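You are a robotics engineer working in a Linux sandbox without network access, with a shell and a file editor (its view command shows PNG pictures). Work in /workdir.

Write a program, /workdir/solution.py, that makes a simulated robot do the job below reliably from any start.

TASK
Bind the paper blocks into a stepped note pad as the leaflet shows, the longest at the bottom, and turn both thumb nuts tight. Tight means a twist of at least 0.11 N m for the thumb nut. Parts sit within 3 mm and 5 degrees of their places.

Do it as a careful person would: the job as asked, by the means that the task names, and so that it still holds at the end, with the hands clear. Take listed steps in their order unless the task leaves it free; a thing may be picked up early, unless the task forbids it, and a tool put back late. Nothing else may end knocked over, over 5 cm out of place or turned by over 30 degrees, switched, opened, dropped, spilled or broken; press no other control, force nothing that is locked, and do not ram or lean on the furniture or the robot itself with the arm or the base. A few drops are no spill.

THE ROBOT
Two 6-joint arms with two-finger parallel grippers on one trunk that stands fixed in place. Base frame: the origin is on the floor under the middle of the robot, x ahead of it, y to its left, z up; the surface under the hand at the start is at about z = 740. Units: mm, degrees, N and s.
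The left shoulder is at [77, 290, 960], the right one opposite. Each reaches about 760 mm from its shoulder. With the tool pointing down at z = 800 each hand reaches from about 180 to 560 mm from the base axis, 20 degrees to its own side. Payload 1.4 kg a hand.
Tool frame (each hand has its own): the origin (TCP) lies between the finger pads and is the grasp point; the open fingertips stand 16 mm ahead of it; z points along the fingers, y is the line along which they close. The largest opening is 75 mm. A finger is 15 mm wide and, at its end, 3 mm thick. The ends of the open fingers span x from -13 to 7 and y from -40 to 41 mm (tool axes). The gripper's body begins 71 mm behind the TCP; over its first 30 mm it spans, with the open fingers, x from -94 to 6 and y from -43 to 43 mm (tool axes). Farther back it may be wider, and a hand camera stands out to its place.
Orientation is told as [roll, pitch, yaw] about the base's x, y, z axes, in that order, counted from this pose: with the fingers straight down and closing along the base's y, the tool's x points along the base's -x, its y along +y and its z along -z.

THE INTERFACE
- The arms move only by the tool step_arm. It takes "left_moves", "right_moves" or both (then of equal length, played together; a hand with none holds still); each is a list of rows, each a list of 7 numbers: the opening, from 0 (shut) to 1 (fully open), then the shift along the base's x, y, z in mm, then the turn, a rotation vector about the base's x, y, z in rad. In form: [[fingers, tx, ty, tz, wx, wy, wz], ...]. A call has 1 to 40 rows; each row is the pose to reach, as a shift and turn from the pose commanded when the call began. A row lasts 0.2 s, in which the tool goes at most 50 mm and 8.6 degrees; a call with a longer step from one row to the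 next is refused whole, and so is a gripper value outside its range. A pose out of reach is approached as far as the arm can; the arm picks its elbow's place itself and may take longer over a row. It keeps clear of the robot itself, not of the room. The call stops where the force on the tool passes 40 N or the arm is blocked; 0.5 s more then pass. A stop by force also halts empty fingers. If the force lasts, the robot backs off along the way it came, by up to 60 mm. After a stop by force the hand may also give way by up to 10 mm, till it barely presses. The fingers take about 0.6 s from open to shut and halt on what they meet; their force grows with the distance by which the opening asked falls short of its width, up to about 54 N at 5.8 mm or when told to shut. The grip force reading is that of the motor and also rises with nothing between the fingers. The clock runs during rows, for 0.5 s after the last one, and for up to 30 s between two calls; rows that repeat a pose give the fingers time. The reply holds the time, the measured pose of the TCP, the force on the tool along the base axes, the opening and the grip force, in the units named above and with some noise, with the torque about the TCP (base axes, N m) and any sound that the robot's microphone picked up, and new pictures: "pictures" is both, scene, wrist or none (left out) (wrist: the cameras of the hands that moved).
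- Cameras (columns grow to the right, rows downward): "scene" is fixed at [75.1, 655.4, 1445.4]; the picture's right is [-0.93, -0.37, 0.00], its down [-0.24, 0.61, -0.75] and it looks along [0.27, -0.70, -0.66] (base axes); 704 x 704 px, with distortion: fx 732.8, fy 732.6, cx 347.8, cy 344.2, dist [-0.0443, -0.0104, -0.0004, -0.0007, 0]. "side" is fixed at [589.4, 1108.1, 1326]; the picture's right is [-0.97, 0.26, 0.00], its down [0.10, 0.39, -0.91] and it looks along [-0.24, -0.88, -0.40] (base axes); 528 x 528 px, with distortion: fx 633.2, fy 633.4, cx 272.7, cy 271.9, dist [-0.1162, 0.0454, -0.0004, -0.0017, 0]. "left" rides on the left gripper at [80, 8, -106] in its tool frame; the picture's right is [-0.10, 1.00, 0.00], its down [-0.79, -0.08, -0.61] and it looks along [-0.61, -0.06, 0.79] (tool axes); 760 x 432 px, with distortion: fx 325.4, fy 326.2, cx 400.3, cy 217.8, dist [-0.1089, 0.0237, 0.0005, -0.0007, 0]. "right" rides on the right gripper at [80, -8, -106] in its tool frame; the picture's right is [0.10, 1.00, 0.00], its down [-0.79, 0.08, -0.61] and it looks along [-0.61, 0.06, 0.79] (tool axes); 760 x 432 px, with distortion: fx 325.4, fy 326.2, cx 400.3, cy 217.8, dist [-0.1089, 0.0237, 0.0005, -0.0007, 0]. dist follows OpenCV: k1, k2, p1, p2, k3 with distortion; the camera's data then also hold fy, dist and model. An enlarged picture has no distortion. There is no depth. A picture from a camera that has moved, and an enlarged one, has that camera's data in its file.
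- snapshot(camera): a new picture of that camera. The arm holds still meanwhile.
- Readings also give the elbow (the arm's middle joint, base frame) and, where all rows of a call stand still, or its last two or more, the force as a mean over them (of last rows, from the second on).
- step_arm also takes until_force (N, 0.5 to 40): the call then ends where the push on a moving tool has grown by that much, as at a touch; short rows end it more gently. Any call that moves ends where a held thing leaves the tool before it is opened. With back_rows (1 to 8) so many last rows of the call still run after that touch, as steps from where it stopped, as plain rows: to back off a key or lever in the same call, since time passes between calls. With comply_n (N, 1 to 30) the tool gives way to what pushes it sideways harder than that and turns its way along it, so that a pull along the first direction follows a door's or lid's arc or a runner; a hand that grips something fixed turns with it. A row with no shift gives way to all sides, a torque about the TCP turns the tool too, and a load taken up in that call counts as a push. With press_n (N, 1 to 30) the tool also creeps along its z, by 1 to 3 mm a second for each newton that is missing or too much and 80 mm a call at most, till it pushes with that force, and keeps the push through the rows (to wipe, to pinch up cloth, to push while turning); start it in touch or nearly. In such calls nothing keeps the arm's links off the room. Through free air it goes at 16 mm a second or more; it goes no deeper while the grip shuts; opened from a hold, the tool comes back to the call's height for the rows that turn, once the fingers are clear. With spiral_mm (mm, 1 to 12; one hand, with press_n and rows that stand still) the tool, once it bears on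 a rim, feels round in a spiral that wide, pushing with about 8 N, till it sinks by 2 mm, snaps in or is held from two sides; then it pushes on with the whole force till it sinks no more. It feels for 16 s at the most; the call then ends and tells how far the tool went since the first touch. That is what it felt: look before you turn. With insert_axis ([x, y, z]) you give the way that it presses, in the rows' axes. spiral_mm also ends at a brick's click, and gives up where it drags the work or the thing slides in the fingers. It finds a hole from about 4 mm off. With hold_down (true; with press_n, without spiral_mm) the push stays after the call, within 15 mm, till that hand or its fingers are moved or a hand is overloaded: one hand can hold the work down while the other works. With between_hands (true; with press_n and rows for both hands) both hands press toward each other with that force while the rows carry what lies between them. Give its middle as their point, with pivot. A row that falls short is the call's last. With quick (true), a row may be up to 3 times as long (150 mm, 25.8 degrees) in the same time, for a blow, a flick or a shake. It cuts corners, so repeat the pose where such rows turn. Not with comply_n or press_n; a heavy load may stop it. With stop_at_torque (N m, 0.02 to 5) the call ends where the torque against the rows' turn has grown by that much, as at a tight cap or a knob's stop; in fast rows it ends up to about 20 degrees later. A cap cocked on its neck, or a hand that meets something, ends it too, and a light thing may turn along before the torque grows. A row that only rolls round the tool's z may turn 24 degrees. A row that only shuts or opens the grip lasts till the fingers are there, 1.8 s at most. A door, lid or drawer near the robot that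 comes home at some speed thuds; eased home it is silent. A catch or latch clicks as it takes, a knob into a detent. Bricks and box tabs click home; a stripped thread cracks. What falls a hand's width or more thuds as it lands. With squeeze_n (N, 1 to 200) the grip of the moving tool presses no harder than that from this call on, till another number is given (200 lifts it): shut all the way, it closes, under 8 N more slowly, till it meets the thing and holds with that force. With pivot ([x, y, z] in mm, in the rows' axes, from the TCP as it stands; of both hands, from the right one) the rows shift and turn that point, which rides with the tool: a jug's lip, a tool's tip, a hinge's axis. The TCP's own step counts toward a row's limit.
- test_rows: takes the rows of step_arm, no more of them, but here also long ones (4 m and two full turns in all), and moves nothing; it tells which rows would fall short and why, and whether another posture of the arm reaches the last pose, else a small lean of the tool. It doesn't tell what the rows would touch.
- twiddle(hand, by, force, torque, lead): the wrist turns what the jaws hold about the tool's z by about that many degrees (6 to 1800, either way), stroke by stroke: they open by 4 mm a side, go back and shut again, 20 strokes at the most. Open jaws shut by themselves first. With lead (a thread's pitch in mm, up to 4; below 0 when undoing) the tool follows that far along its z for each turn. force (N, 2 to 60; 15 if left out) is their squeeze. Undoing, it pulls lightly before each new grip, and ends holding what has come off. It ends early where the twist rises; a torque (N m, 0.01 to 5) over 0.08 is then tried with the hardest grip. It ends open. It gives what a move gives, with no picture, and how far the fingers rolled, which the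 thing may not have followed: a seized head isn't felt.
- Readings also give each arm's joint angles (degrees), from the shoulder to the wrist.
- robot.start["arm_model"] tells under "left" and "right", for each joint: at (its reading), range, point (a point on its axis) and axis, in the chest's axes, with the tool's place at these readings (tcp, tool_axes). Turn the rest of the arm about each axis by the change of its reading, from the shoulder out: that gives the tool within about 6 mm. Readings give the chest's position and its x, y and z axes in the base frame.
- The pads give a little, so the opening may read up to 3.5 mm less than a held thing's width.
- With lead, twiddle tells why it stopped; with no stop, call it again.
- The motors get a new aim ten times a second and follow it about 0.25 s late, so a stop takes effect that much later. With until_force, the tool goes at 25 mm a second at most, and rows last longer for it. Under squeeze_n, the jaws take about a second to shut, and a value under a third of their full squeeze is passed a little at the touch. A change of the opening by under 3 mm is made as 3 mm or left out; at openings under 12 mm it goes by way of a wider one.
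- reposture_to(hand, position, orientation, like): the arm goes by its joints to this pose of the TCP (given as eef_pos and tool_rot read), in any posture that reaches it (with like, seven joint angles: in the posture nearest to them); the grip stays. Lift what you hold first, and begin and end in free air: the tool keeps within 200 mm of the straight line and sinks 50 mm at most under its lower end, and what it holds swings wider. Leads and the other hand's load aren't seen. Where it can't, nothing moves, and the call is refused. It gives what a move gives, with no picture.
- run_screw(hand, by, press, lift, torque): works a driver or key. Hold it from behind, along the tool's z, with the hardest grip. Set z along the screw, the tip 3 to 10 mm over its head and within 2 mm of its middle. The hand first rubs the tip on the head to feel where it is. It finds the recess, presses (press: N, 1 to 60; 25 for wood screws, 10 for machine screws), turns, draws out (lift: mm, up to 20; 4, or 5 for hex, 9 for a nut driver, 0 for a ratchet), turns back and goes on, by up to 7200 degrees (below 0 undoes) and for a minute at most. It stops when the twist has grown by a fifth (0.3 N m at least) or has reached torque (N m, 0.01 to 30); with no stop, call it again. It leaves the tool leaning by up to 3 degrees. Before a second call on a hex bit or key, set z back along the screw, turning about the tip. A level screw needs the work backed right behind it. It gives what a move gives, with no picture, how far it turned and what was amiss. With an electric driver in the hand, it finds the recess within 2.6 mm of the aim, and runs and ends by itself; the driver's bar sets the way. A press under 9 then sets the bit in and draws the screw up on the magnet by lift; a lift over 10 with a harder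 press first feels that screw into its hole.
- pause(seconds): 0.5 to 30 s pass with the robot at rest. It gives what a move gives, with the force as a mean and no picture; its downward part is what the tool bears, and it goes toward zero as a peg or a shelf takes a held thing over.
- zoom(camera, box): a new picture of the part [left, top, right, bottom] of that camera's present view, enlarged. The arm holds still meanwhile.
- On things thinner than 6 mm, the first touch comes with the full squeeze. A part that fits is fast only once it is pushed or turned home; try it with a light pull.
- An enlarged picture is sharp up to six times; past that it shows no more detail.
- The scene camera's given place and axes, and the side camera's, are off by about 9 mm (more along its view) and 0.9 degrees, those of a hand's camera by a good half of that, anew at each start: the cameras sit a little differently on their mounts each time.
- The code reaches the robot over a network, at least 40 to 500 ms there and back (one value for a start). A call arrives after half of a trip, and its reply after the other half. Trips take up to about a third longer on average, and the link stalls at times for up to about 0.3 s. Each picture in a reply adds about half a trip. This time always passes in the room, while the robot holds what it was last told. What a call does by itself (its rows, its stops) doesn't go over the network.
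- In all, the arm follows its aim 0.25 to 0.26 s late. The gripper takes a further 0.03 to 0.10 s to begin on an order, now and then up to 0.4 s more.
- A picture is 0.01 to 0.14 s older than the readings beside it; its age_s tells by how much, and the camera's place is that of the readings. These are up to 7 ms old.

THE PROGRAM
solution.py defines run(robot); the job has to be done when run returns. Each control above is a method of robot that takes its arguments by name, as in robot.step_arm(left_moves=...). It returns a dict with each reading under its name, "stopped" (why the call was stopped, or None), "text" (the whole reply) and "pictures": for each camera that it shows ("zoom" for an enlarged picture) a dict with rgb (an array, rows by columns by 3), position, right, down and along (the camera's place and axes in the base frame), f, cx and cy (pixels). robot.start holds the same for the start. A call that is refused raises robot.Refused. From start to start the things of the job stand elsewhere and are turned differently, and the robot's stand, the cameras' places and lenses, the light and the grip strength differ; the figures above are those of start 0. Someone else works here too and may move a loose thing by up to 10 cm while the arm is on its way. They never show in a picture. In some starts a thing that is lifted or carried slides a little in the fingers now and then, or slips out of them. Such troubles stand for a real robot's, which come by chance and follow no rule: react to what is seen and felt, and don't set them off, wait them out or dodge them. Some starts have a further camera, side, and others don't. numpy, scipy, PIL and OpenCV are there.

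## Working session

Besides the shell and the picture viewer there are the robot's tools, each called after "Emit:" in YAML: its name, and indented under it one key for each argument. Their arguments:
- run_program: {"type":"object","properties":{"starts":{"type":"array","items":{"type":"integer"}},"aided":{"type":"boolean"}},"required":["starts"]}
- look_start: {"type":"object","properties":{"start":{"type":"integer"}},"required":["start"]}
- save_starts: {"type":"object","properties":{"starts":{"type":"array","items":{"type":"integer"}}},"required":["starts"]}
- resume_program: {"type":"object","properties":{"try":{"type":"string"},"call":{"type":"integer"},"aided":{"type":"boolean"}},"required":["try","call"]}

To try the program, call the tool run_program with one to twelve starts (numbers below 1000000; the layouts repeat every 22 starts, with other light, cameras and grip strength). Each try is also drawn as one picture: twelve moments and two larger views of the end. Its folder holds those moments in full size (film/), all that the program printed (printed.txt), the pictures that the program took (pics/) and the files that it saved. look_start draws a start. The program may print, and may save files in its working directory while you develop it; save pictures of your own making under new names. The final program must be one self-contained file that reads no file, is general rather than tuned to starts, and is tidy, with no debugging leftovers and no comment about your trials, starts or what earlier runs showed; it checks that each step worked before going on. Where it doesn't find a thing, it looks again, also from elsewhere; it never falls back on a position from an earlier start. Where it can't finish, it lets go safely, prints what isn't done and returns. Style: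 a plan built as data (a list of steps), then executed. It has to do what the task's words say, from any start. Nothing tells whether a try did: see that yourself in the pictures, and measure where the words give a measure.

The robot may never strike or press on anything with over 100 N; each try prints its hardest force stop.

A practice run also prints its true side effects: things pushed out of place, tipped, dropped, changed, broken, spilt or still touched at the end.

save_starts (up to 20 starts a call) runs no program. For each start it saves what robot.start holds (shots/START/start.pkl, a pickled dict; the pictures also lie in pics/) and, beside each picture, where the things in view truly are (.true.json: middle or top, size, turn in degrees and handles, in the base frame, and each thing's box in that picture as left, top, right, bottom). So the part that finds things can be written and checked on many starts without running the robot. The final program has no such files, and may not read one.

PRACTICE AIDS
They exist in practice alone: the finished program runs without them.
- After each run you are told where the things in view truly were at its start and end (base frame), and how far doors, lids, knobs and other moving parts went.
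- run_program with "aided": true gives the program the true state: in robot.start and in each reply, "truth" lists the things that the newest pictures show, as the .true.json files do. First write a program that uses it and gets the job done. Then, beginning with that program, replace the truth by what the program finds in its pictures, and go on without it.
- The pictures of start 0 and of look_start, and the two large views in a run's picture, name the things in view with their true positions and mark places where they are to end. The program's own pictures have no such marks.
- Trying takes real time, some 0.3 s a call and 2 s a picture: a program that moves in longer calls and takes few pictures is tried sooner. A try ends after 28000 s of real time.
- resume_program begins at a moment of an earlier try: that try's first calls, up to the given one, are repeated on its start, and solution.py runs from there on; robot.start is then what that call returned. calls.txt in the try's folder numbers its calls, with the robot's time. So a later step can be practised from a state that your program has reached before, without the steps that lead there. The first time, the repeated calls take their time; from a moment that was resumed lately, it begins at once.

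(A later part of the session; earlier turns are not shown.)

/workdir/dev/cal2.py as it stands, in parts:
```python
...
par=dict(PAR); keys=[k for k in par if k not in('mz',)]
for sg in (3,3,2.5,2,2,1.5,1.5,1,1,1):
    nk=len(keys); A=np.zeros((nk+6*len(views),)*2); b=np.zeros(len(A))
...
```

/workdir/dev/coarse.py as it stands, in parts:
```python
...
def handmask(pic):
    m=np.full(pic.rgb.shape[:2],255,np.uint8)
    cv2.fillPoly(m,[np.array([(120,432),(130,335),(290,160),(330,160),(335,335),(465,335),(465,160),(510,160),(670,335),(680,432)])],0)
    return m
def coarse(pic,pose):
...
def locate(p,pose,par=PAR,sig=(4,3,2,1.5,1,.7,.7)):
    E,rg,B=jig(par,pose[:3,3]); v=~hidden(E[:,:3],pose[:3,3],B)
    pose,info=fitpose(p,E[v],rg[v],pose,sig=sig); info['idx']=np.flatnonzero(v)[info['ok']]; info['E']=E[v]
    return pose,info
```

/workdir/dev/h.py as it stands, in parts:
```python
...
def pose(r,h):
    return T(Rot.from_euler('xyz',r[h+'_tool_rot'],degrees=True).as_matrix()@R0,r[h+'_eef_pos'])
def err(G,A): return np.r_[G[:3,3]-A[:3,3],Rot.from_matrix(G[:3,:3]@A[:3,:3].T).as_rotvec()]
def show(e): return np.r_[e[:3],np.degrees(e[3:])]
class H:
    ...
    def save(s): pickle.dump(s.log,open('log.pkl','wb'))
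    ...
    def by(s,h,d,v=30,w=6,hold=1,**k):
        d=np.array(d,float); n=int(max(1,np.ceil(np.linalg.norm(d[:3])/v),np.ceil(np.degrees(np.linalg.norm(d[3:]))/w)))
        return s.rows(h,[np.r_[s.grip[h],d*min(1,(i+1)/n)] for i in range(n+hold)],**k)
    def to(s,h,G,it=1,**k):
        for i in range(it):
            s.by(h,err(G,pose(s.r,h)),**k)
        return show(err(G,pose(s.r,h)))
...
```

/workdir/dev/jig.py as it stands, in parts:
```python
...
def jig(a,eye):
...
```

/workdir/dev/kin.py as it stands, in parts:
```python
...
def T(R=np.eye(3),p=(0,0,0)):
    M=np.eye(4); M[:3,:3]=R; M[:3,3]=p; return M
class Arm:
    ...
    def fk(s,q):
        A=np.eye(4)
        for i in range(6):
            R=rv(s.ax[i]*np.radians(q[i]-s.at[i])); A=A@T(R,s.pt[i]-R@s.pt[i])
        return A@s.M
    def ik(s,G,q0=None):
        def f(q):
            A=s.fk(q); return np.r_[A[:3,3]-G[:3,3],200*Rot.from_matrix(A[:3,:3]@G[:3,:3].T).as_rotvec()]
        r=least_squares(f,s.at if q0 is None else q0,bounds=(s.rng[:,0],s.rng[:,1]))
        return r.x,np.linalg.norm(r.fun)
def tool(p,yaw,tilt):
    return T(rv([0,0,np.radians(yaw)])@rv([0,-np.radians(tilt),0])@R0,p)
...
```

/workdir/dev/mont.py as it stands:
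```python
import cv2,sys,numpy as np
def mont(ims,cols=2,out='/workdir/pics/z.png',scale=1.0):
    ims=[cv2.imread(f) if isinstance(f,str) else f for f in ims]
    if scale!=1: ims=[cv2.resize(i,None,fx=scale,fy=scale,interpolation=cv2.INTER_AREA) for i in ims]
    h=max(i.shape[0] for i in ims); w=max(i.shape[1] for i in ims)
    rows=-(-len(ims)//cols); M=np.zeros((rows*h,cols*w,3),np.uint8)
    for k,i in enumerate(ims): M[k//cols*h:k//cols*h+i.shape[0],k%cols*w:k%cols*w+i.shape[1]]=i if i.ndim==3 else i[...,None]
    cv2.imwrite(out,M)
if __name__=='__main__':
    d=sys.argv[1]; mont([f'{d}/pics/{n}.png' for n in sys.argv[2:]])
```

View /workdir/pics/z.png

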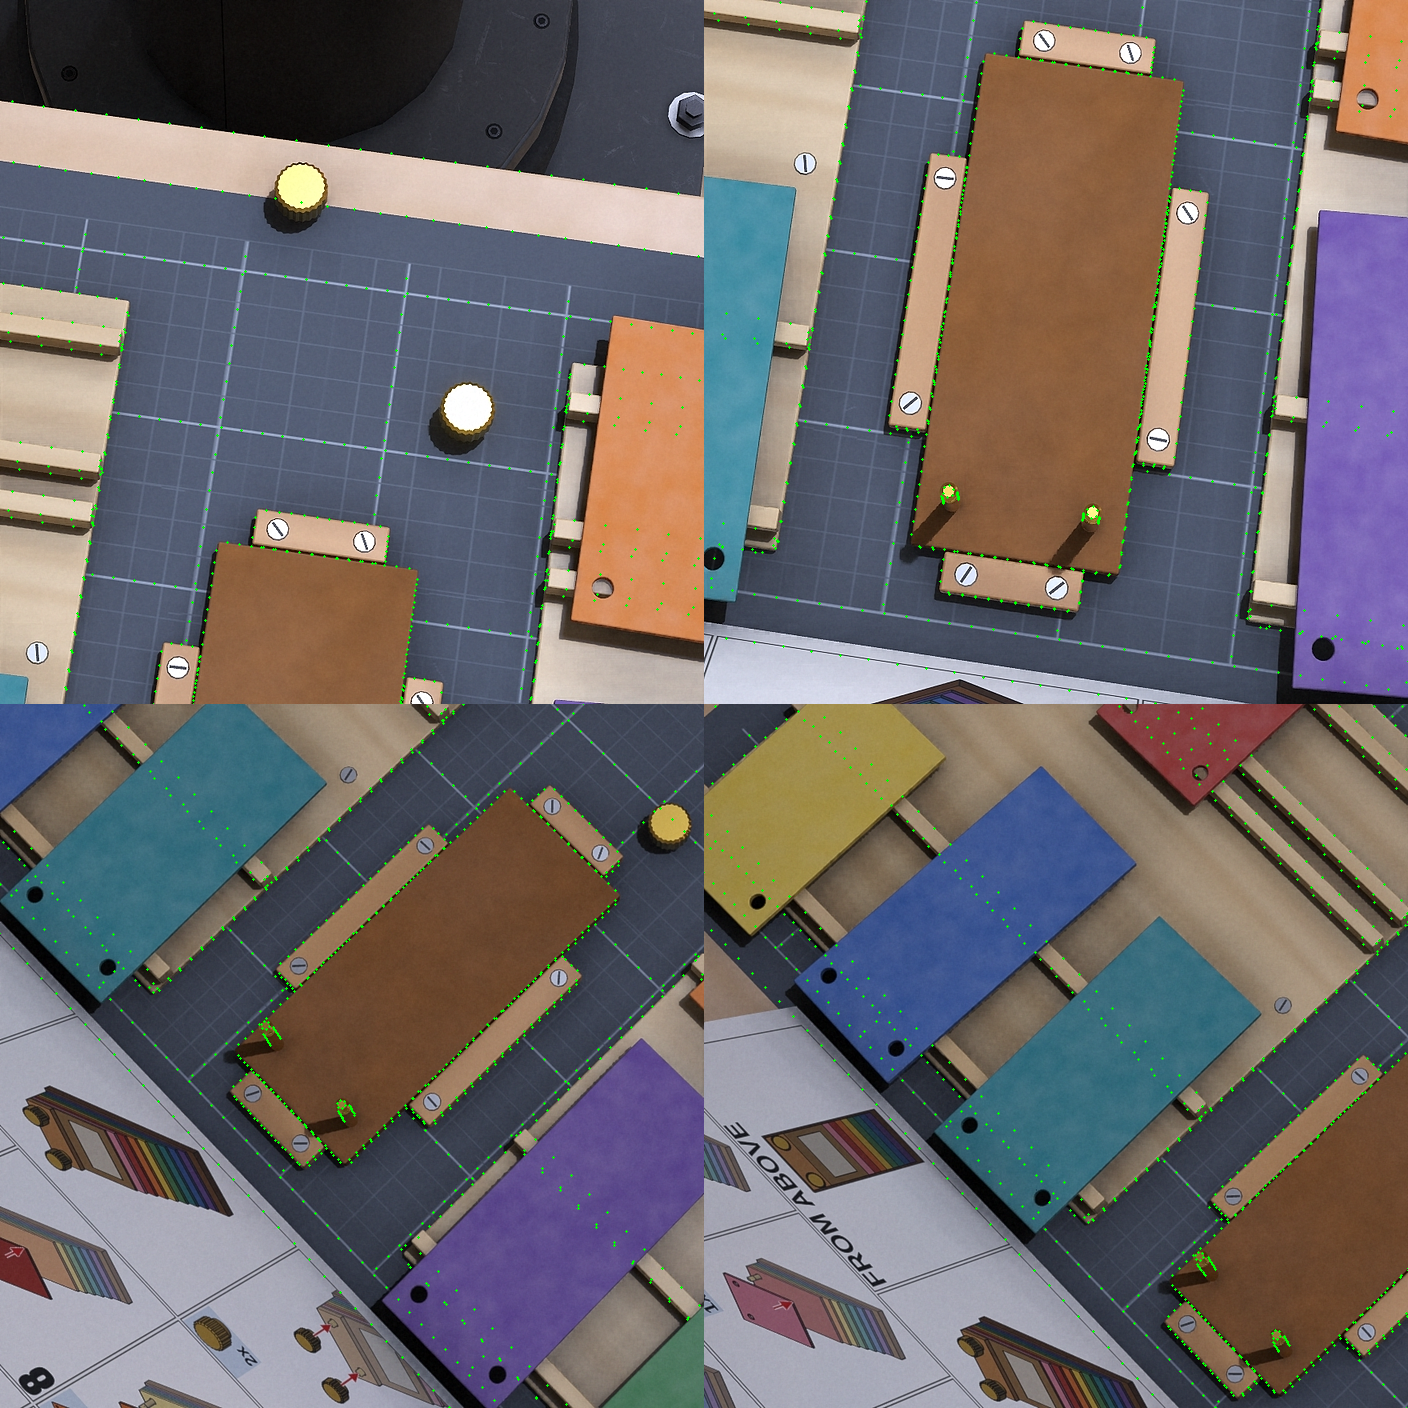

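```bash
cd /workdir; python3 - <<'E'
import re
s=open('dev/jig.py').read()
s=s[:s.index('PAR=')]+"""PAR=dict(mu0=-183,mu1=107,mv=330,gu=-8.4,gv=14.8,ru0=-143,ru1=80,rv0=68,rv1=304,rz=4,r0=73.5,r1=19,r2=-74,r3=-89,r4=-128,rw=3,rh=14,
 bl=72,bw=30,bz=8,c0=30.5,c1=41.5,cl=40,cz=7.5,e0=72.5,e1=83.5,el=20,tu=-203,mz=0.6,pu=59,pv=20,pz=46,pr=2.5,pt=1.5)
"""+s[s.index('def jig'):]
open('dev/jig.py','w').write(s)
E
sed -i 's/for sg in (3,3,2.5,2,2,1.5,1.5,1,1,1):/for sg in (2,1.5,1.5,1,1,1):/' dev/cal2.py; python3 dev/cal2.py
cat > dev/cal3.py <<'E'
import sys; sys.path.insert(0,'dev')
from coarse import *; from mont import *; from h import *
D=pickle.load(open('dev/cal.pkl','rb')); par=pickle.load(open('dev/par.pkl','rb'))
def chain(A,q):
    M=np.eye(4); ax=[];pt=[]
    for i in range(6):
        ax.append(M[:3,:3]@A.ax[i]); pt.append((M@np.r_[A.pt[i],1])[:3])
        R=rv(A.ax[i]*np.radians(q[i]-A.at[i])); M=M@T(R,A.pt[i]-R@A.pt[i])
    return np.array(ax),np.array(pt),M@A.M
def design(A,q,Tt):
    ax,pt,M=chain(A,q); p=M[:3,3]; R=M[:3,:3]
    col=lambda a,o:np.r_[np.cross(a,p-o),a]*np.pi/180
    Jq=np.stack([col(ax[i],pt[i]) for i in range(6)],1)
    body=p+R@[-44,0,-110]
    tau=np.array([np.cross(body-pt[i],[0,0,-1])@ax[i] for i in range(6)])/200
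    base=np.c_[np.eye(6)[:,:3],np.stack([col(a,pt[0]) for a in np.eye(3)],1)]
    mount=np.c_[np.vstack([R,np.zeros((3,3))]),np.stack([col(a,p+R@[80,0,-106]) for a in R.T],1)]
    X=np.c_[Jq,(Jq*tau)[:,1:5],base,mount]
    pr=np.r_[[2.]*6,[1.]*4,[5.]*3,[.3]*3,[4.]*3,[.5]*3]
    return X,pr,Jq
for key in sorted({(d['run'],d['h']) for d in D}):
    S=[d for d in D if (d['run'],d['h'])==key]; h=key[1]
    A=Arm(S[0]['start']['arm_model'][h],np.array(S[0]['start']['chest position']))
    for i,d in enumerate(S):
        d['q']=np.array(d['r'][h+'_joint angles'])[A.J]; d['T']=pose(d['r'],h); d['X'],pr,d['Jq']=design(A,d['q'],d['T'])
        d['p']=Pic(d['pic']); d['p'].mask=handmask(d['p']); d['C']=np.linalg.inv(d['T'])@d['p'].read
        d['good']=(i in (0,1,2,3,8,13,15)) if len(S)==16 else i<2
    print(key,'fk err',np.abs([show(err(A.fk(d['q']),d['T'])) for d in S]).max(0))
    Wt=np.r_[[1]*3,[1/np.radians(.3)]*3]
    for rnd in range(3):
        G=[d for d in S if d['good']]
        for d in G: d['e']=err(d['J']@d['pose']@np.linalg.inv(d['C']),d['T'])
        X=np.vstack([d['X']*Wt[:,None] for d in G]); y=np.concatenate([d['e']*Wt for d in G])
        th=np.linalg.solve(X.T@X+np.diag(1/pr**2),X.T@y)
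        for i,d in enumerate(S):
            e=d['X']@th; Tp=T(rv(e[3:])@d['T'][:3,:3],d['T'][:3,3]+e[:3])
            P=np.linalg.inv(d['J'])@Tp@d['C']
            P,info=locate(d['p'],P,par,sig=(6,4,4,3,2,2,1.5,1,.7,.7)); d['pose']=P; d['good']=True
            d['res']=err(d['J']@P@np.linalg.inv(d['C']),Tp); d['w']=info['W'].mean()
    print(th)
    if key[0]!='006_start21':
      for d in S: print(f"{d['w']:.2f}",show(d['res']),np.linalg.lstsq(d['Jq'],d['res'])[0],d['q'])
E
time python3 dev/cal3.py
```

```text
0.7585704189778566 0.661998390902154
0.7154882232169879 0.6548229267378477
{'mu0': -182.94, 'mu1': 105.11, 'mv': 329.72, 'gu': -8.42, 'gv': 14.82, 'ru0': -143.03, 'ru1': 79.84, 'rv0': 68.05, 'rv1': 304.01, 'rz': 3.78, 'r0': 71.85, 'r1': 18.97, 'r2': -74.09, 'r3': -89.05, 'r4': -128.07, 'rw': 2.94, 'rh': 13.71, 'bl': 72.05, 'bw': 30.05, 'bz': 7.75, 'c0': 30.42, 'c1': 41.53, 'cl': 39.99, 'cz': 7.33, 'e0': 72.37, 'e1': 83.55, 'el': 19.97, 'tu': -202.86, 'mz': 0.6, 'pu': 58.95, 'pv': 19.98, 'pz': 45.73, 'pr': 2.22, 'pt': 1.54}
('005_start1', 'left') fk err [0.77 0.72 0.8  0.09 0.15 0.1 ]
[ 0.45 -0.58  0.89 -3.09  1.58  0.65 -0.03  0.12  0.12 -0.28 -9.52  0.41 -0.94  0.16 -0.17 -0.01  4.26  0.24 -0.75  0.12 -0.53 -0.05]
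0.64 [ 0.02 -0.47  0.33 -0.14 -0.07  0.06] [ 0.01 -0.08  0.04 -0.08 -0.09  0.07] [27.4 37.7 61.4 81.  89.8 27.5]
0.64 [ 0.15  0.15 -0.65 -0.    0.11  0.11] [-0.06  0.14 -0.08  0.04 -0.06  0.06] [31.9 50.5 55.3 74.5 90.  32.1]
0.61 [-0.66 -0.47  0.02 -0.04 -0.    0.01] [ 0.08 -0.08  0.14 -0.07 -0.01  0.1 ] [38.1 45.2 69.9 52.7 99.2 37.1]
0.60 [-0.1  -0.66  0.24  0.08 -0.07  0.11] [ 0.11  0.08 -0.19  0.15  0.17  0.18] [ 37.3  46.5  74.   39.3 105.   34.5]
0.59 [-0.61 -0.45  0.03 -0.05  0.   -0.19] [ 0.06 -0.11  0.21 -0.16 -0.1  -0.11] [ 36.3  49.3  73.   32.7 107.3  32.1]
0.59 [-0.5  -0.85  0.01 -0.05  0.02 -0.14] [ 0.09 -0.01  0.01 -0.03 -0.06 -0.02] [ 36.3  49.4  72.6  32.8 107.3  32.1]
0.58 [-0.47 -1.38  0.07  0.03  0.02 -0.05] [ 0.16  0.13 -0.28  0.21  0.05  0.1 ] [ 36.1  49.5  71.9  33.1 107.3  31.9]
0.59 [-0.62 -0.89  0.26 -0.01 -0.01 -0.1 ] [ 0.12 -0.04  0.01  0.02  0.01  0.02] [ 35.8  49.9  71.2  33.3 107.3  31.7]
0.59 [-0.47 -0.86  0.08 -0.03 -0.12 -0.1 ] [ 0.12 -0.09  0.18 -0.21  0.04 -0.  ] [ 35.7  50.2  70.6  33.5 107.3  31.6]
0.58 [-0.72 -0.77  0.07 -0.11 -0.09 -0.21] [ 0.09 -0.2   0.4  -0.37 -0.09 -0.1 ] [ 35.7  50.8  69.6  33.9 107.3  31.6]
0.58 [-0.6  -0.68 -0.17 -0.06 -0.11 -0.16] [ 0.1  -0.14  0.35 -0.34 -0.01 -0.06] [ 35.7  50.8  69.6  33.8 107.3  31.6]
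0.59 [-0.43 -0.5  -0.03  0.02  0.06 -0.07] [ 0.06  0.04 -0.08  0.11 -0.02  0.  ] [ 35.7  50.7  70.6  33.7 107.3  31.6]
0.60 [-0.05  0.33 -0.38  0.06  0.05 -0.02] [-0.02  0.04  0.    0.02 -0.   -0.05] [ 35.8  50.4  71.8  33.2 107.3  31.6]
0.60 [ 0.47  0.94 -0.5   0.04  0.1   0.08] [-0.13  0.1  -0.09  0.09 -0.05 -0.03] [ 35.9  49.9  72.8  32.8 107.3  31.6]
0.60 [ 0.57  0.95 -0.65  0.12  0.09  0.16] [-0.1   0.18 -0.21  0.18  0.06  0.04] [ 35.9  49.2  73.7  32.5 107.3  31.6]
0.59 [ 0.37  0.47 -0.15  0.03  0.05  0.03] [-0.07  0.07 -0.11  0.08 -0.02 -0.03] [ 35.8  49.3  73.7  32.4 107.3  31.6]
0.59 [-0.03 -0.49  0.08  0.05  0.11 -0.  ] [ 0.04  0.16 -0.34  0.31 -0.    0.05] [ 35.7  49.1  74.1  32.2 107.3  31.6]
0.59 [-0.56 -0.92 -0.07  0.04  0.11 -0.1 ] [ 0.11  0.11 -0.22  0.23 -0.02  0.02] [ 35.6  48.9  74.7  31.8 107.3  31.5]
0.60 [-0.43 -0.96  0.1   0.05  0.01 -0.08] [ 0.13  0.07 -0.16  0.14  0.05  0.03] [ 35.5  48.6  75.2  31.5 107.3  31.4]
0.59 [-0.65 -0.82 -0.02  0.    0.04 -0.13] [ 0.11  0.   -0.01  0.04 -0.03 -0.02] [ 35.4  48.4  75.6  31.3 107.3  31.3]
0.60 [-0.17 -0.22  0.04  0.02  0.09 -0.06] [ 0.02  0.06 -0.14  0.16 -0.05 -0.02] [ 35.4  48.4  75.5  31.3 107.3  31.3]
0.59 [0.51 0.58 0.08 0.04 0.06 0.09] [-0.08  0.08 -0.19  0.18  0.    0.01] [ 35.5  48.4  75.5  31.3 107.3  31.3]
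0.60 [0.87 1.21 0.04 0.02 0.03 0.11] [-0.17  0.04 -0.09  0.07 -0.02 -0.06] [ 35.7  48.5  74.8  31.6 107.3  31.5]
0.59 [ 0.6   0.99  0.39 -0.06 -0.08  0.09] [-0.13 -0.14  0.19 -0.17 -0.02 -0.04] [ 35.8  48.7  73.8  32.1 107.3  31.6]
0.59 [ 0.82  0.9   0.44 -0.   -0.06  0.16] [-0.12 -0.03 -0.03  0.02  0.05  0.02] [ 36.1  48.8  73.2  32.5 107.3  31.8]
0.58 [ 0.61  0.62 -0.01  0.04 -0.08  0.18] [-0.06  0.02 -0.02 -0.02  0.12  0.08] [ 36.   48.8  73.   32.8 107.3  31.8]
0.60 [ 0.57  0.94 -0.3   0.01 -0.06  0.13] [-0.1  -0.02  0.12 -0.14  0.05  0.  ] [ 36.1  48.8  72.9  33.1 107.3  31.8]
0.59 [-0.42 -0.54  0.16 -0.01 -0.09 -0.04] [ 0.09 -0.09  0.15 -0.13  0.06  0.03] [ 35.9  48.9  72.8  33.4 107.3  31.8]
0.58 [ 0.35  0.77 -0.09 -0.02 -0.06  0.08] [-0.08 -0.08  0.18 -0.17  0.01 -0.01] [ 36.   48.8  72.3  34.  107.3  31.8]
0.58 [ 0.52  0.84  0.06 -0.01 -0.05  0.04] [-0.1  -0.06  0.12 -0.13 -0.   -0.07] [ 36.1  48.8  72.3  34.1 107.3  31.9]
0.58 [ 0.45  0.72  0.13  0.   -0.09  0.04] [-0.08 -0.09  0.16 -0.16  0.04 -0.06] [ 36.1  48.8  72.3  34.1 107.3  31.9]
0.59 [ 0.11  0.61  0.07 -0.   -0.    0.03] [-0.06 -0.07  0.12 -0.06 -0.02 -0.04] [ 36.1  48.8  72.7  33.8 107.3  31.9]
0.59 [ 0.05  0.46  0.16 -0.01 -0.06 -0.02] [-0.04 -0.12  0.21 -0.16 -0.01 -0.07] [ 36.   48.8  72.8  33.5 107.3  31.9]
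0.59 [-0.05  0.24  0.09  0.   -0.07  0.04] [-0.   -0.09  0.16 -0.12  0.06  0.02] [ 36.   48.8  72.8  33.3 107.3  31.9]
0.58 [ 0.24  0.28  0.05 -0.04 -0.01  0.01] [-0.05 -0.02  0.04 -0.05 -0.04 -0.03] [ 36.   48.8  72.9  32.9 107.3  31.9]
('006_start21', 'left') fk err [0.44 0.36 0.6  0.09 0.09 0.1 ]
[ 0.22 -0.12  0.5   0.74  0.36 -0.21  0.15  0.2   0.8  -0.01  6.83  0.81 -1.27  0.31 -0.69 -0.   -3.03 -0.35 -1.23 -0.38  0.42  0.03]
('006_start21', 'right') fk err [0.42 0.6  0.47 0.07 0.1  0.13]
[ 0.31  0.09  0.86 -1.37  1.53  2.72  0.14 -0.09  0.78  0.06 -2.14  0.35 -1.43  0.06 -0.62  0.01  2.37  1.24  1.5  -0.31 -0.06  0.13]
('006_start8', 'left') fk err [0.64 0.34 0.85 0.12 0.12 0.13]
[-0.07  0.1  -0.45 -0.83 -0.68 -1.44 -0.01  0.07  0.69  0.53 -4.07 -0.14 -3.35  0.33 -0.44  0.   -1.23 -2.64  1.46 -0.22 -0.41  0.18]
0.64 [-0.26 -0.5   0.33 -0.04 -0.09 -0.11] [ 0.09 -0.14  0.1  -0.06 -0.02 -0.02] [ 6.5 19.8 92.4 67.5 90.   6.3]
0.62 [-0.62 -0.48  0.23 -0.07 -0.06 -0.07] [ 0.05 -0.21  0.26 -0.12 -0.07 -0.  ] [ 5.7 29.4 85.  55.6 91.1  5.5]
0.63 [-0.26  0.78  0.18  0.16 -0.11  0.09] [-0.03 -0.17  0.21 -0.09  0.19  0.06] [17.5 32.5 93.  54.6 89.8 17.7]
0.67 [ 0.48  0.52 -0.69  0.2  -0.15  0.11] [-0.    0.01  0.12 -0.15  0.25  0.1 ] [32.5 41.5 66.4 72.1 89.7 32.4]
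0.60 [ 1.06 -0.5   0.78  0.53  0.98  0.1 ] [-0.15  1.04 -1.83  1.88 -0.23 -0.01] [ 40.   29.1 102.2  38.9  91.9   9.8]
0.60 [-0.97 -0.98  0.16  0.17 -0.17 -0.04] [ 0.26 -0.11  0.17 -0.08  0.29  0.15] [ 32.5  40.1  84.2  38.6 100.8  31. ]
0.58 [-1.08 -0.37 -0.12 -0.04 -0.26 -0.16] [ 0.13 -0.36  0.76 -0.66  0.07 -0.08] [ 30.3  45.   80.9  27.9 104.5  26.9]
0.61 [-1.19 -0.64  0.47  0.26 -0.29  0.06] [ 0.26 -0.3   0.49 -0.34  0.47  0.06] [25.4 43.4 87.6 14.2 87.3 -3.9]
0.68 [-0.62  0.18  0.39  0.29 -0.3   0.38] [ 0.17 -0.4   0.65 -0.54  0.59  0.32] [ 20.8  45.7  82.   24.   68.4 -33.7]
0.58 [-0.03  1.18  0.43  0.21 -0.3   0.45] [ 0.03 -0.18  0.32 -0.2   0.52  0.29] [ 29.1  45.7  82.1  23.6 111.3  33.7]
0.55 [ 4.38 -0.28 -2.95 -0.91  0.93 -0.87] [-0.68  1.43 -1.88  0.88 -1.68 -0.97] [19.4 36.7 97.  23.  98.4 17.3]
0.61 [-0.67 -0.73  0.57 -0.04 -0.19  0.07] [ 0.08 -0.32  0.43 -0.31  0.02  0.16] [ -2.9  32.1 104.5  18.3  88.6  -2.5]
0.61 [-0.53  0.76  0.97 -0.07 -0.07  0.18] [-0.14 -0.3   0.19  0.03 -0.05  0.05] [  9.8  25.1 113.2  31.8  91.5   9.9]
0.64 [-0.66 -0.16  0.67 -0.18  0.02 -0.09] [-0.05 -0.16  0.1   0.07 -0.18 -0.14] [  3.2  22.8 107.1  49.8  90.   73.1]
0.57 [ 0.48  1.06 -0.7  -0.43  0.15  0.17] [-0.4   0.11 -0.06 -0.03 -0.46 -0.23] [ 16.2  25.7 103.1  51.2  89.8 -53.8]
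0.70 [ 0.48  0.12 -0.78  0.1  -0.45 -0.13] [ 0.1  -0.2   0.29 -0.46  0.27  0.03] [23.9 23.4 98.9 71.5 83.9 23.1]
('006_start8', 'right') fk err [0.79 0.49 0.47 0.08 0.09 0.11]
[ 0.49 -0.06  0.56  0.22  1.3  -1.34  0.21 -0.04  0.69  0.08  2.89  1.42 -2.32 -0.33 -0.71  0.01  1.94  3.98 -5.38 -0.08 -0.07 -0.22]
0.64 [ 0.23  0.42  0.21  0.19  0.02 -0.09] [-0.04  0.03 -0.08  0.   -0.18  0.04] [24.1 27.5 81.7 71.1 90.4 24.2]
0.66 [-0.72  1.    0.32  0.15  0.12  0.09] [ 0.09 -0.02 -0.03  0.11 -0.18  0.03] [21.5 36.  74.3 60.1 93.7 21.2]
0.63 [ 0.46 -0.5   0.1  -0.03 -0.02 -0.12] [-0.08  0.01 -0.05  0.03  0.03  0.04] [32.5 43.9 73.9 62.3 90.1 32.8]
0.69 [ 0.11 -0.96 -0.57 -0.14  0.03 -0.13] [-0.07 -0.19  0.51 -0.2   0.08  0.06] [41.8 62.6 30.  86.8 89.7 41.9]
0.67 [ 0.62 -1.03 -0.3  -0.09 -0.01 -0.12] [-0.12 -0.01  0.09 -0.01  0.06 -0.  ] [51.1 47.  71.4 51.7 93.7 20.8]
0.60 [-0.83  0.63 -0.18 -0.06  0.01  0.19] [ 0.12 -0.01  0.05 -0.02  0.01 -0.08] [ 43.6  61.   46.4  58.1 103.8  41.8]
0.59 [-0.29  0.53 -0.07 -0.12  0.02  0.08] [ 0.08  0.22 -0.43  0.29  0.07 -0.04] [ 41.4  66.8  39.5  50.3 109.3  37.2]
0.63 [-0.77  0.79  0.33 -0.23 -0.23  0.09] [ 0.21 -0.11  0.17 -0.11  0.33 -0.09] [37.2 57.7 60.9 26.8 94.1  5.7]
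0.65 [ 0.26 -0.33  0.47 -0.15 -0.11 -0.02] [ 0.01 -0.03 -0.07  0.12  0.18 -0.07] [ 32.9  58.6  58.7  30.9  74.5 -22.6]
0.61 [ 0.7  -1.2   0.27 -0.11 -0.16 -0.17] [-0.08 -0.14  0.27 -0.17  0.22  0.01] [ 40.2  66.8  41.6  47.7 116.3  44.4]
0.62 [-0.39  0.48 -0.23 -0.03 -0.05  0.04] [ 0.09 -0.01  0.09 -0.09  0.07  0.03] [ 32.9  48.2  76.5  34.3 103.2  30.3]
0.61 [ 0.17  0.48 -0.26  0.26 -0.06  0.13] [-0.05 -0.    0.1  -0.22 -0.29 -0.07] [ 13.9  34.4 100.7  20.6  95.7  12.8]
0.67 [ 0.43 -0.59  0.29  0.03  0.16 -0.16] [-0.15  0.09 -0.22  0.26 -0.1   0.02] [ 27.4  32.3 101.4  37.1  94.6  27. ]
0.63 [-0.32  0.62  0.26  0.17 -0.07  0.14] [ 0.05 -0.12  0.14 -0.15 -0.13 -0.09] [ 21.7  28.1 100.   52.1  90.   91.9]
0.68 [-0.49 -0.41 -0.11  0.04  0.01 -0.1 ] [-0.04 -0.13  0.24 -0.12 -0.04  0.06] [ 32.3  36.   87.   57.3  89.8 -37.4]
0.77 [ 0.91  0.13 -0.62  0.02 -0.21 -0.09] [-0.04  0.02  0.03 -0.24  0.1   0.08] [39.3 37.2 77.5 77.4 80.6 38. ]
real	0m31.204s
user	0m31.087s
sys	0m0.476s
```

```bash
cd /workdir
cat > dev/fr.py <<'E'
import sys; sys.path.insert(0,'dev')
from h import *
for run,h in (('005_start1','left'),('006_start8','right')):
    L=pickle.load(open(f'runs/{run}/log.pkl','rb')); st=L[0][1]
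    A=Arm(st['arm_model'][h],np.array(st['chest position'])); qp=None; n=0
    for t,r,c in L:
        if t not in('','small'): continue
        q0=np.array(r[h+'_joint angles'])[A.J]
        q,_=A.ik(pose(r,h),q0); qc,_=A.ik(c[h],q0)
        if qp is not None and abs(qc-qcp).max()>1e-3 and (run=='005_start1' or n<10): print(t,'cmd-q',qc-q,' dq',q-qp); n+=1
        qp=q; qcp=qc
E
python3 dev/fr.py
```

```text
 cmd-q [-0.09  0.28  0.18 -0.2  -0.14  0.01]  dq [ 11.76  24.37 -34.87  10.02  -0.22  11.66]
 cmd-q [-0.1   0.21  0.41 -0.31 -0.05  0.  ]  dq [-0.1   0.36 -0.05 -0.08 -0.23 -0.  ]
 cmd-q [-0.01  0.17  0.21 -0.2   0.13  0.09]  dq [-0.1  -0.04  0.44 -0.22 -0.09 -0.1 ]
 cmd-q [ 0.09  0.13 -0.01 -0.08  0.31  0.19]  dq [-0.   -0.    0.03 -0.02  0.   -0.  ]
 cmd-q [ 0.44  0.32 -0.36 -0.16  0.24  0.54]  dq [ 3.97 12.35 -5.69 -6.51  0.25  3.97]
 cmd-q [ 0.29 -0.1   0.51 -0.38  0.22  0.49]  dq [ 0.51  0.54 -1.07  0.03 -0.05  0.41]
 cmd-q [ 0.19 -0.34  0.04 -0.04  0.21  0.49]  dq [-0.05 -0.19  1.34 -0.57 -0.01 -0.05]
 cmd-q [ 0.06 -0.5   0.05 -0.11  0.23  0.16]  dq [ 0.03 -0.07 -0.48  0.42 -0.03  0.33]
 cmd-q [-0.03 -0.42  0.27 -0.25  0.31  0.1 ]  dq [  6.35  -5.29  14.79 -21.77   9.2    5.07]
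 cmd-q [-0.1  -0.32 -0.22  0.01  0.3   0.11]  dq [-0.04 -0.01  0.6  -0.31  0.03  0.01]
 cmd-q [-0.02 -0.25 -0.47  0.21  0.32  0.19]  dq [-0.14  0.04 -0.24  0.06 -0.03 -0.06]
 cmd-q [ 0.04 -0.25 -0.07  0.08  0.35  0.2 ]  dq [ 0.01  0.07 -0.66  0.32 -0.02  0.06]
 cmd-q [ 0.14  0.37  0.4  -0.26  0.35  0.  ]  dq [ -0.78   0.38   4.25 -13.54   5.69  -2.3 ]
 cmd-q [ 0.15  0.24  0.24 -0.13  0.3  -0.11]  dq [ 0.08  0.78  0.52 -0.37  0.06 -0.04]
 cmd-q [ 0.15  0.1  -0.4   0.54  0.15  0.12]  dq [ 0.02 -0.01  0.51 -0.57  0.09 -0.36]
 cmd-q [ 0.2  -0.16  0.25  0.09  0.08  0.34]  dq [-0.07  0.12 -1.3   1.13 -0.07  0.02]
 cmd-q [-0.17  0.44  0.1  -0.66  0.37  0.02]  dq [-0.67  1.94 -0.55 -5.75  2.   -1.7 ]
 cmd-q [-0.14  0.22  0.08 -0.45  0.34 -0.23]  dq [-0.39  0.84 -0.16 -0.97  0.31 -0.08]
 cmd-q [-0.12  0.02  0.08 -0.21  0.21 -0.54]  dq [-0.   -0.04  0.01 -0.03  0.1   0.07]
 cmd-q [-0.06 -0.13  0.13 -0.02  0.14 -0.21]  dq [-0.03 -0.04 -0.05  0.05 -0.06 -0.64]
small cmd-q [-0.24  0.17 -0.19  0.17  0.04 -0.31]  dq [ 0.04  0.07 -0.38  0.08  0.04 -0.03]
small cmd-q [-0.17  0.36 -0.08  0.09  0.   -0.27]  dq [-0.21  0.19 -0.8   0.35 -0.02 -0.17]
small cmd-q [-0.    0.3   0.06  0.07 -0.11 -0.2 ]  dq [-0.3   0.45 -0.85  0.31  0.05 -0.2 ]
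small cmd-q [-0.08  0.42 -0.25  0.32 -0.19 -0.24]  dq [-0.06  0.27 -0.41  0.04  0.03 -0.09]
small cmd-q [-0.18  0.18  0.13  0.16 -0.23 -0.34]  dq [-0.04  0.64 -1.11  0.46 -0.02 -0.03]
small cmd-q [-0.04 -0.13  0.71 -0.02 -0.09 -0.19]  dq [-0.   -0.09  0.15 -0.12 -0.09 -0.02]
small cmd-q [ 0.04 -0.5   0.58 -0.28 -0.12 -0.09]  dq [ 0.06 -0.02  0.85 -0.03  0.09  0.03]
small cmd-q [ 0.15 -0.57  0.02 -0.03  0.05  0.07]  dq [ 0.03 -0.31  1.27 -0.53 -0.11 -0.03]
small cmd-q [ 0.17 -0.39 -0.3   0.08  0.01  0.17]  dq [ 0.12 -0.57  1.02 -0.39  0.09  0.03]
small cmd-q [ 0.25 -0.2  -0.48  0.1   0.05  0.25]  dq [ 0.05 -0.57  0.87 -0.29  0.02  0.05]
small cmd-q [ 0.17 -0.48 -0.03 -0.12 -0.03  0.08]  dq [-0.11 -0.01  0.1  -0.08 -0.   -0.01]
small cmd-q [ 0.07 -0.65  0.21 -0.22 -0.07 -0.01]  dq [-0.1  -0.12  0.3  -0.2  -0.04 -0.09]
small cmd-q [ 0.01 -0.73  0.29 -0.26 -0.14 -0.17]  dq [-0.12 -0.21  0.46 -0.25 -0.01 -0.02]
small cmd-q [-0.07 -0.72  0.22 -0.13 -0.23 -0.22]  dq [-0.12 -0.29  0.59 -0.42  0.   -0.14]
small cmd-q [-0.17 -0.74  0.29 -0.12 -0.32 -0.28]  dq [-0.1  -0.26  0.44 -0.3   0.01 -0.12]
small cmd-q [-0.03 -0.48 -0.19  0.13 -0.26 -0.15]  dq [ 0.05  0.02 -0.04  0.03  0.02  0.05]
small cmd-q [ 0.07 -0.13 -0.81  0.52 -0.09  0.05]  dq [ 0.09 -0.06  0.1  -0.09 -0.09 -0.02]
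small cmd-q [ 0.13  0.04 -0.47  0.49 -0.1   0.07]  dq [ 0.13  0.11 -0.87  0.33  0.09  0.17]
small cmd-q [ 0.14  0.24 -0.2   0.36  0.05  0.18]  dq [ 0.18  0.09 -0.81  0.43 -0.07  0.07]
small cmd-q [ 0.11  0.28 -0.05  0.2   0.08  0.07]  dq [ 0.22  0.26 -0.69  0.47  0.05  0.28]
small cmd-q [0.12 0.05 0.21 0.02 0.05 0.03]  dq [-0.01  0.07 -0.45  0.52  0.03  0.04]
small cmd-q [ 0.1  -0.02 -0.1   0.22  0.15  0.14]  dq [ 0.02 -0.09  0.12  0.15 -0.1  -0.1 ]
small cmd-q [ 0.29 -0.28 -0.04  0.17  0.12  0.14]  dq [-0.2   0.11 -0.25  0.4   0.02 -0.01]
small cmd-q [ 0.12 -0.27  0.03  0.2   0.13  0.12]  dq [ 0.17 -0.17 -0.28  0.32 -0.    0.03]
small cmd-q [ 0.02 -0.41 -0.12  0.32  0.05 -0.02]  dq [ 0.1  -0.01 -0.05  0.23  0.07  0.14]
small cmd-q [ 0.03 -0.24  0.06 -0.02  0.06 -0.01]  dq [-0.01 -0.01  0.03 -0.02 -0.   -0.01]
small cmd-q [ 0.07 -0.14 -0.08 -0.12  0.04 -0.01]  dq [-0.04  0.04  0.34 -0.25  0.01  0.  ]
small cmd-q [ 0.15 -0.05  0.15 -0.25  0.15  0.03]  dq [-0.08  0.07 -0.04 -0.23 -0.11 -0.04]
small cmd-q [ 0.14  0.13  0.24 -0.29  0.13  0.09]  dq [ 0.01 -0.03  0.1  -0.3   0.02 -0.06]
small cmd-q [ 0.14  0.29  0.2  -0.2   0.06  0.06]  dq [ 0.    0.    0.23 -0.43  0.06  0.03]
 cmd-q [-34.4   -7.14   5.45  -3.31   5.3  -11.83]  dq [ 31.88  10.39  -0.16 -13.42   7.6   11.49]
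 cmd-q [-23.48 -18.36  22.53  -5.54   7.21  -0.9 ]  dq [ 15.24  23.3  -25.4    1.89  -0.31  14.54]
 cmd-q [-23.42 -18.8   23.34  -6.28   7.06  -0.95]  dq [ 0.02  0.75 -1.06  1.27  0.44  0.02]
 cmd-q [-21.03 -18.29  26.13 -10.48   3.56   1.82]  dq [ -2.57   8.43  -7.36 -10.31   3.09  -3.04]
 cmd-q [-21.1  -18.24  26.21 -10.36   3.3    1.79]  dq [-0.03  0.14 -0.04 -0.76  0.26  0.03]
 cmd-q [-18.47 -23.2   35.29 -12.23   6.57   4.62]  dq [10.88  7.89 -0.38  2.23 -3.15 10.8 ]
 cmd-q [-18.48 -23.51  35.33 -11.9    6.44   4.31]  dq [ 0.06  0.04 -0.01  0.02 -0.5   0.76]
 cmd-q [ -9.97 -35.9   58.47 -19.94   6.5   12.72]  dq [  9.06  18.9  -44.9   25.05  -0.51   8.96]
 cmd-q [ -7.06 -32.01  50.1  -14.57   6.73  15.67]  dq [ 0.29 -0.44  1.41 -0.84  0.15  0.09]
 cmd-q [ -5.16 -27.44  38.19 -11.07   7.16  17.  ]  dq [  9.31 -13.48  38.53 -32.65   3.39 -20.43]
```

```bash
cd /workdir; cat > solution.py <<'E'
import sys,os,time
sys.path.insert(0,'/workdir/dev')
from h import *
def run(robot):
    s=H(robot); h='left'; st=robot.start
    A=Arm(st['arm_model'][h],np.array(st['chest position']))
    s.to('right',tool((300,-250,950),0,0))
    s.to(h,tool((420,50,880),0,10))
    G=tool((500,10,825),0,28); s.to(h,G); C0=s.cmd[h].copy()
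    rng=np.random.default_rng(0)
    band=np.array([.25,.55,.65,.55,.4,.45])
    def var(n,per,a0,a1): return [(a0+(a1-a0)*(k//per)/(n//per-1))*(-1)**(k//per) for k in range(n)]
    V={'none':[0,0],'A':var(14,1,2,.3),'B':var(28,2,2,.3),'C':var(34,1,3,.2),'D':var(14,1,4,.3),'E':var(16,2,1.6,.5),'F':var(8,1,3,.6)}
    for name,amp in V.items():
        E=[]; t0=time.time()
        for k in range(8):
            G=T(C0[:3,:3],C0[:3,3]+rng.uniform(-8,8,3))
            q0=np.array(s.r[h+'_joint angles'])[A.J]; q,_=A.ik(G,q0); F=A.fk(q)
            d=err(G,s.cmd[h])
            rows=[np.r_[1,d/2],np.r_[1,d]]+[np.r_[1,d+err(A.fk(q+a*band*[1,1,1,1,1,1]),F)] for a in amp]+[np.r_[1,d]]
            s.rows(h,rows,tag='w'+name,pictures='wrist')
            E.append(show(err(s.cmd[h],pose(s.r,h))))
        print(name,'mean',np.mean(E,0),'std',np.std(E,0),time.time()-t0)
    s.save()
E
```

```text
(no output)
```

Emit:
run_program:
  starts: [1]

```text
start 1: the program crashed; ended at 111 s after 28 calls; force stops 0; side effects: none; picture: runs/007_start1/film.png
truly, at the start (base frame, mm): purple paper block middle [522.0, 113.0, 755.0], turned -89.0 degrees; blue paper block middle [526.0, -175.0, 755.0], turned -91.0 degrees; teal paper block middle [530.0, -95.0, 755.0], turned -89.0 degrees; green paper block middle [534.0, 196.0, 755.0], turned -91.0 degrees; yellow paper block middle [538.0, -259.0, 755.0], turned -89.0 degrees; orange paper block middle [385.0, 115.0, 755.0], turned -91.0 degrees; red paper block middle [389.0, -176.0, 755.0], turned -89.0 degrees; pink paper block middle [551.0, 287.0, 755.0], turned -91.0 degrees; front cover middle [397.0, 196.0, 755.0], turned -89.0 degrees; binding bar middle [361.0, -16.0, 742.0], turned -143.0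 degrees; thumb nut middle [315.0, 48.0, 747.0], turned -88.0 degrees; thumb nut middle [301.0, -56.0, 747.0], turned -61.0 degrees; green tape roll middle [455.0, 400.0, 747.0], turned -90.0 degrees; back board middle [493.0, 10.0, 763.0], turned -90.0 degrees; blue tape roll middle [390.0, 475.0, 747.0], turned -90.0 degrees; red tape roll middle [552.0, 400.0, 747.0], turned -90.0 degrees
truly, at the end (base frame, mm): purple paper block middle [522.0, 113.0, 755.0], turned -89.0 degrees; blue paper block middle [526.0, -175.0, 755.0], turned -91.0 degrees; teal paper block middle [530.0, -95.0, 755.0], turned -89.0 degrees; green paper block middle [534.0, 196.0, 755.0], turned -91.0 degrees; yellow paper block middle [538.0, -259.0, 755.0], turned -89.0 degrees; orange paper block middle [385.0, 115.0, 755.0], turned -91.0 degrees; red paper block middle [389.0, -176.0, 755.0], turned -89.0 degrees; pink paper block middle [551.0, 287.0, 755.0], turned -91.0 degrees; front cover middle [397.0, 196.0, 755.0], turned -89.0 degrees; binding bar middle [361.0, -16.0, 742.0], turned -143.0 degrees; thumb nut middle [315.0, 48.0, 747.0], turned -88.0 degrees; thumb nut middle [301.0, -56.0, 747.0], turned -61.0 degrees; back board middle [493.0, 10.0, 763.0], turned -90.0 degrees; leaflet middle [691.0, 10.0, 873.0], turned -90.0 degrees; green tape roll middle [455.0, 400.0, 747.0], turned -90.0 degrees; red tape roll middle [552.0, 400.0, 747.0], turned -90.0 degrees
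none mean [ 0.07 -0.06 -0.42  0.17 -0.21  0.04] std [1.12 1.08 3.9  0.18 0.38 0.09] 10.904485702514648
A mean [ 0.12 -0.42 -0.22 -0.04 -0.07  0.08] std [0.86 1.07 2.14 0.13 0.16 0.07] 17.865938663482666
B mean [ 0.02 -0.53  0.77 -0.05 -0.17  0.06] std [0.5  0.76 0.98 0.13 0.1  0.07] 25.445873022079468
Traceback (most recent call last):
  File "solution.py", line 21, in run
    s.rows(h,rows,tag='w'+name,pictures='wrist')
    ~~~~~~^^^^^^^^^^^^^^^^^^^^^^^^^^^^^^^^^^^^^^
  File "/workdir/dev/h.py", line 19, in rows
    s.r=s.robot.step_arm(**{h+'_moves':[list(map(float,x)) for x in rows]},**k)
        ~~~~~~~~~~~~~~~~^^^^^^^^^^^^^^^^^^^^^^^^^^^^^^^^^^^^^^^^^^^^^^^^^^^^^^^
Refused: row 4 steps farther than a row can; nothing moved
```

```bash
cd /workdir; cat > solution.py <<'E'
import sys,os,time
sys.path.insert(0,'/workdir/dev')
from h import *
def run(robot):
    s=H(robot); h='left'; st=robot.start
    A=Arm(st['arm_model'][h],np.array(st['chest position']))
    s.to('right',tool((300,-250,950),0,0))
    s.to(h,tool((420,50,880),0,10))
    G=tool((500,10,830),0,28); s.to(h,G); C0=s.cmd[h].copy()
    rng=np.random.default_rng(0)
    band=np.array([.3,.55,.65,.55,.4,.45])
    V={'A':[3,3,2,1.2,.6,.2,0,0],'B':[4,4,3,2,1.5,1,.7,.4,.2,0,0],'C':[3,3,0,0],'D':[3,3,2.5,2,1.6,1.3,1,.8,.6,.45,.3,.2,.1,0,0]}
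    for name,amp in V.items():
        E=[]; E2=[]; E3=[]; t0=time.time()
        for k in range(7):
            G=T(C0[:3,:3],C0[:3,3]+rng.uniform(-3,3,3))
            q0=np.array(s.r[h+'_joint angles'])[A.J]; q,_=A.ik(G,q0); F=A.fk(q)
            q2,_=A.ik(T(p=(0,0,-10))@G,q); sg=np.where(q2-q>-.03,1,-1)
            d=err(G,s.cmd[h])
            rows=[np.r_[1,d+err(A.fk(q-a*band*sg),F)] for a in amp]
            rows=[np.r_[1,rows[0][1:]/2]]+rows
            s.rows(h,rows,tag='w'+name,pictures='wrist'); P1=pose(s.r,h)
            E.append(show(err(s.cmd[h],pose(s.r,h))))
            if k==0:
                print(q2-q,rows[1])
                for j in range(3):
                    s.r=robot.pause(seconds=3); print('creep',show(err(pose(s.r,h),P1)))
                P1=pose(s.r,h)
            s.by(h,[0,0,-5,0,0,0],v=1.25); E2.append(show(err(pose(s.r,h),P1)))
            s.by(h,[0,0,-10,0,0,0],v=2.5); E3.append(show(err(pose(s.r,h),P1)))
        for n,e in (('arr',E),('d5',E2),('d15',E3)): print(name,n,'mean',np.mean(e,0),'std',np.std(e,0))
    s.save()
E
```

```text
(no output)
```

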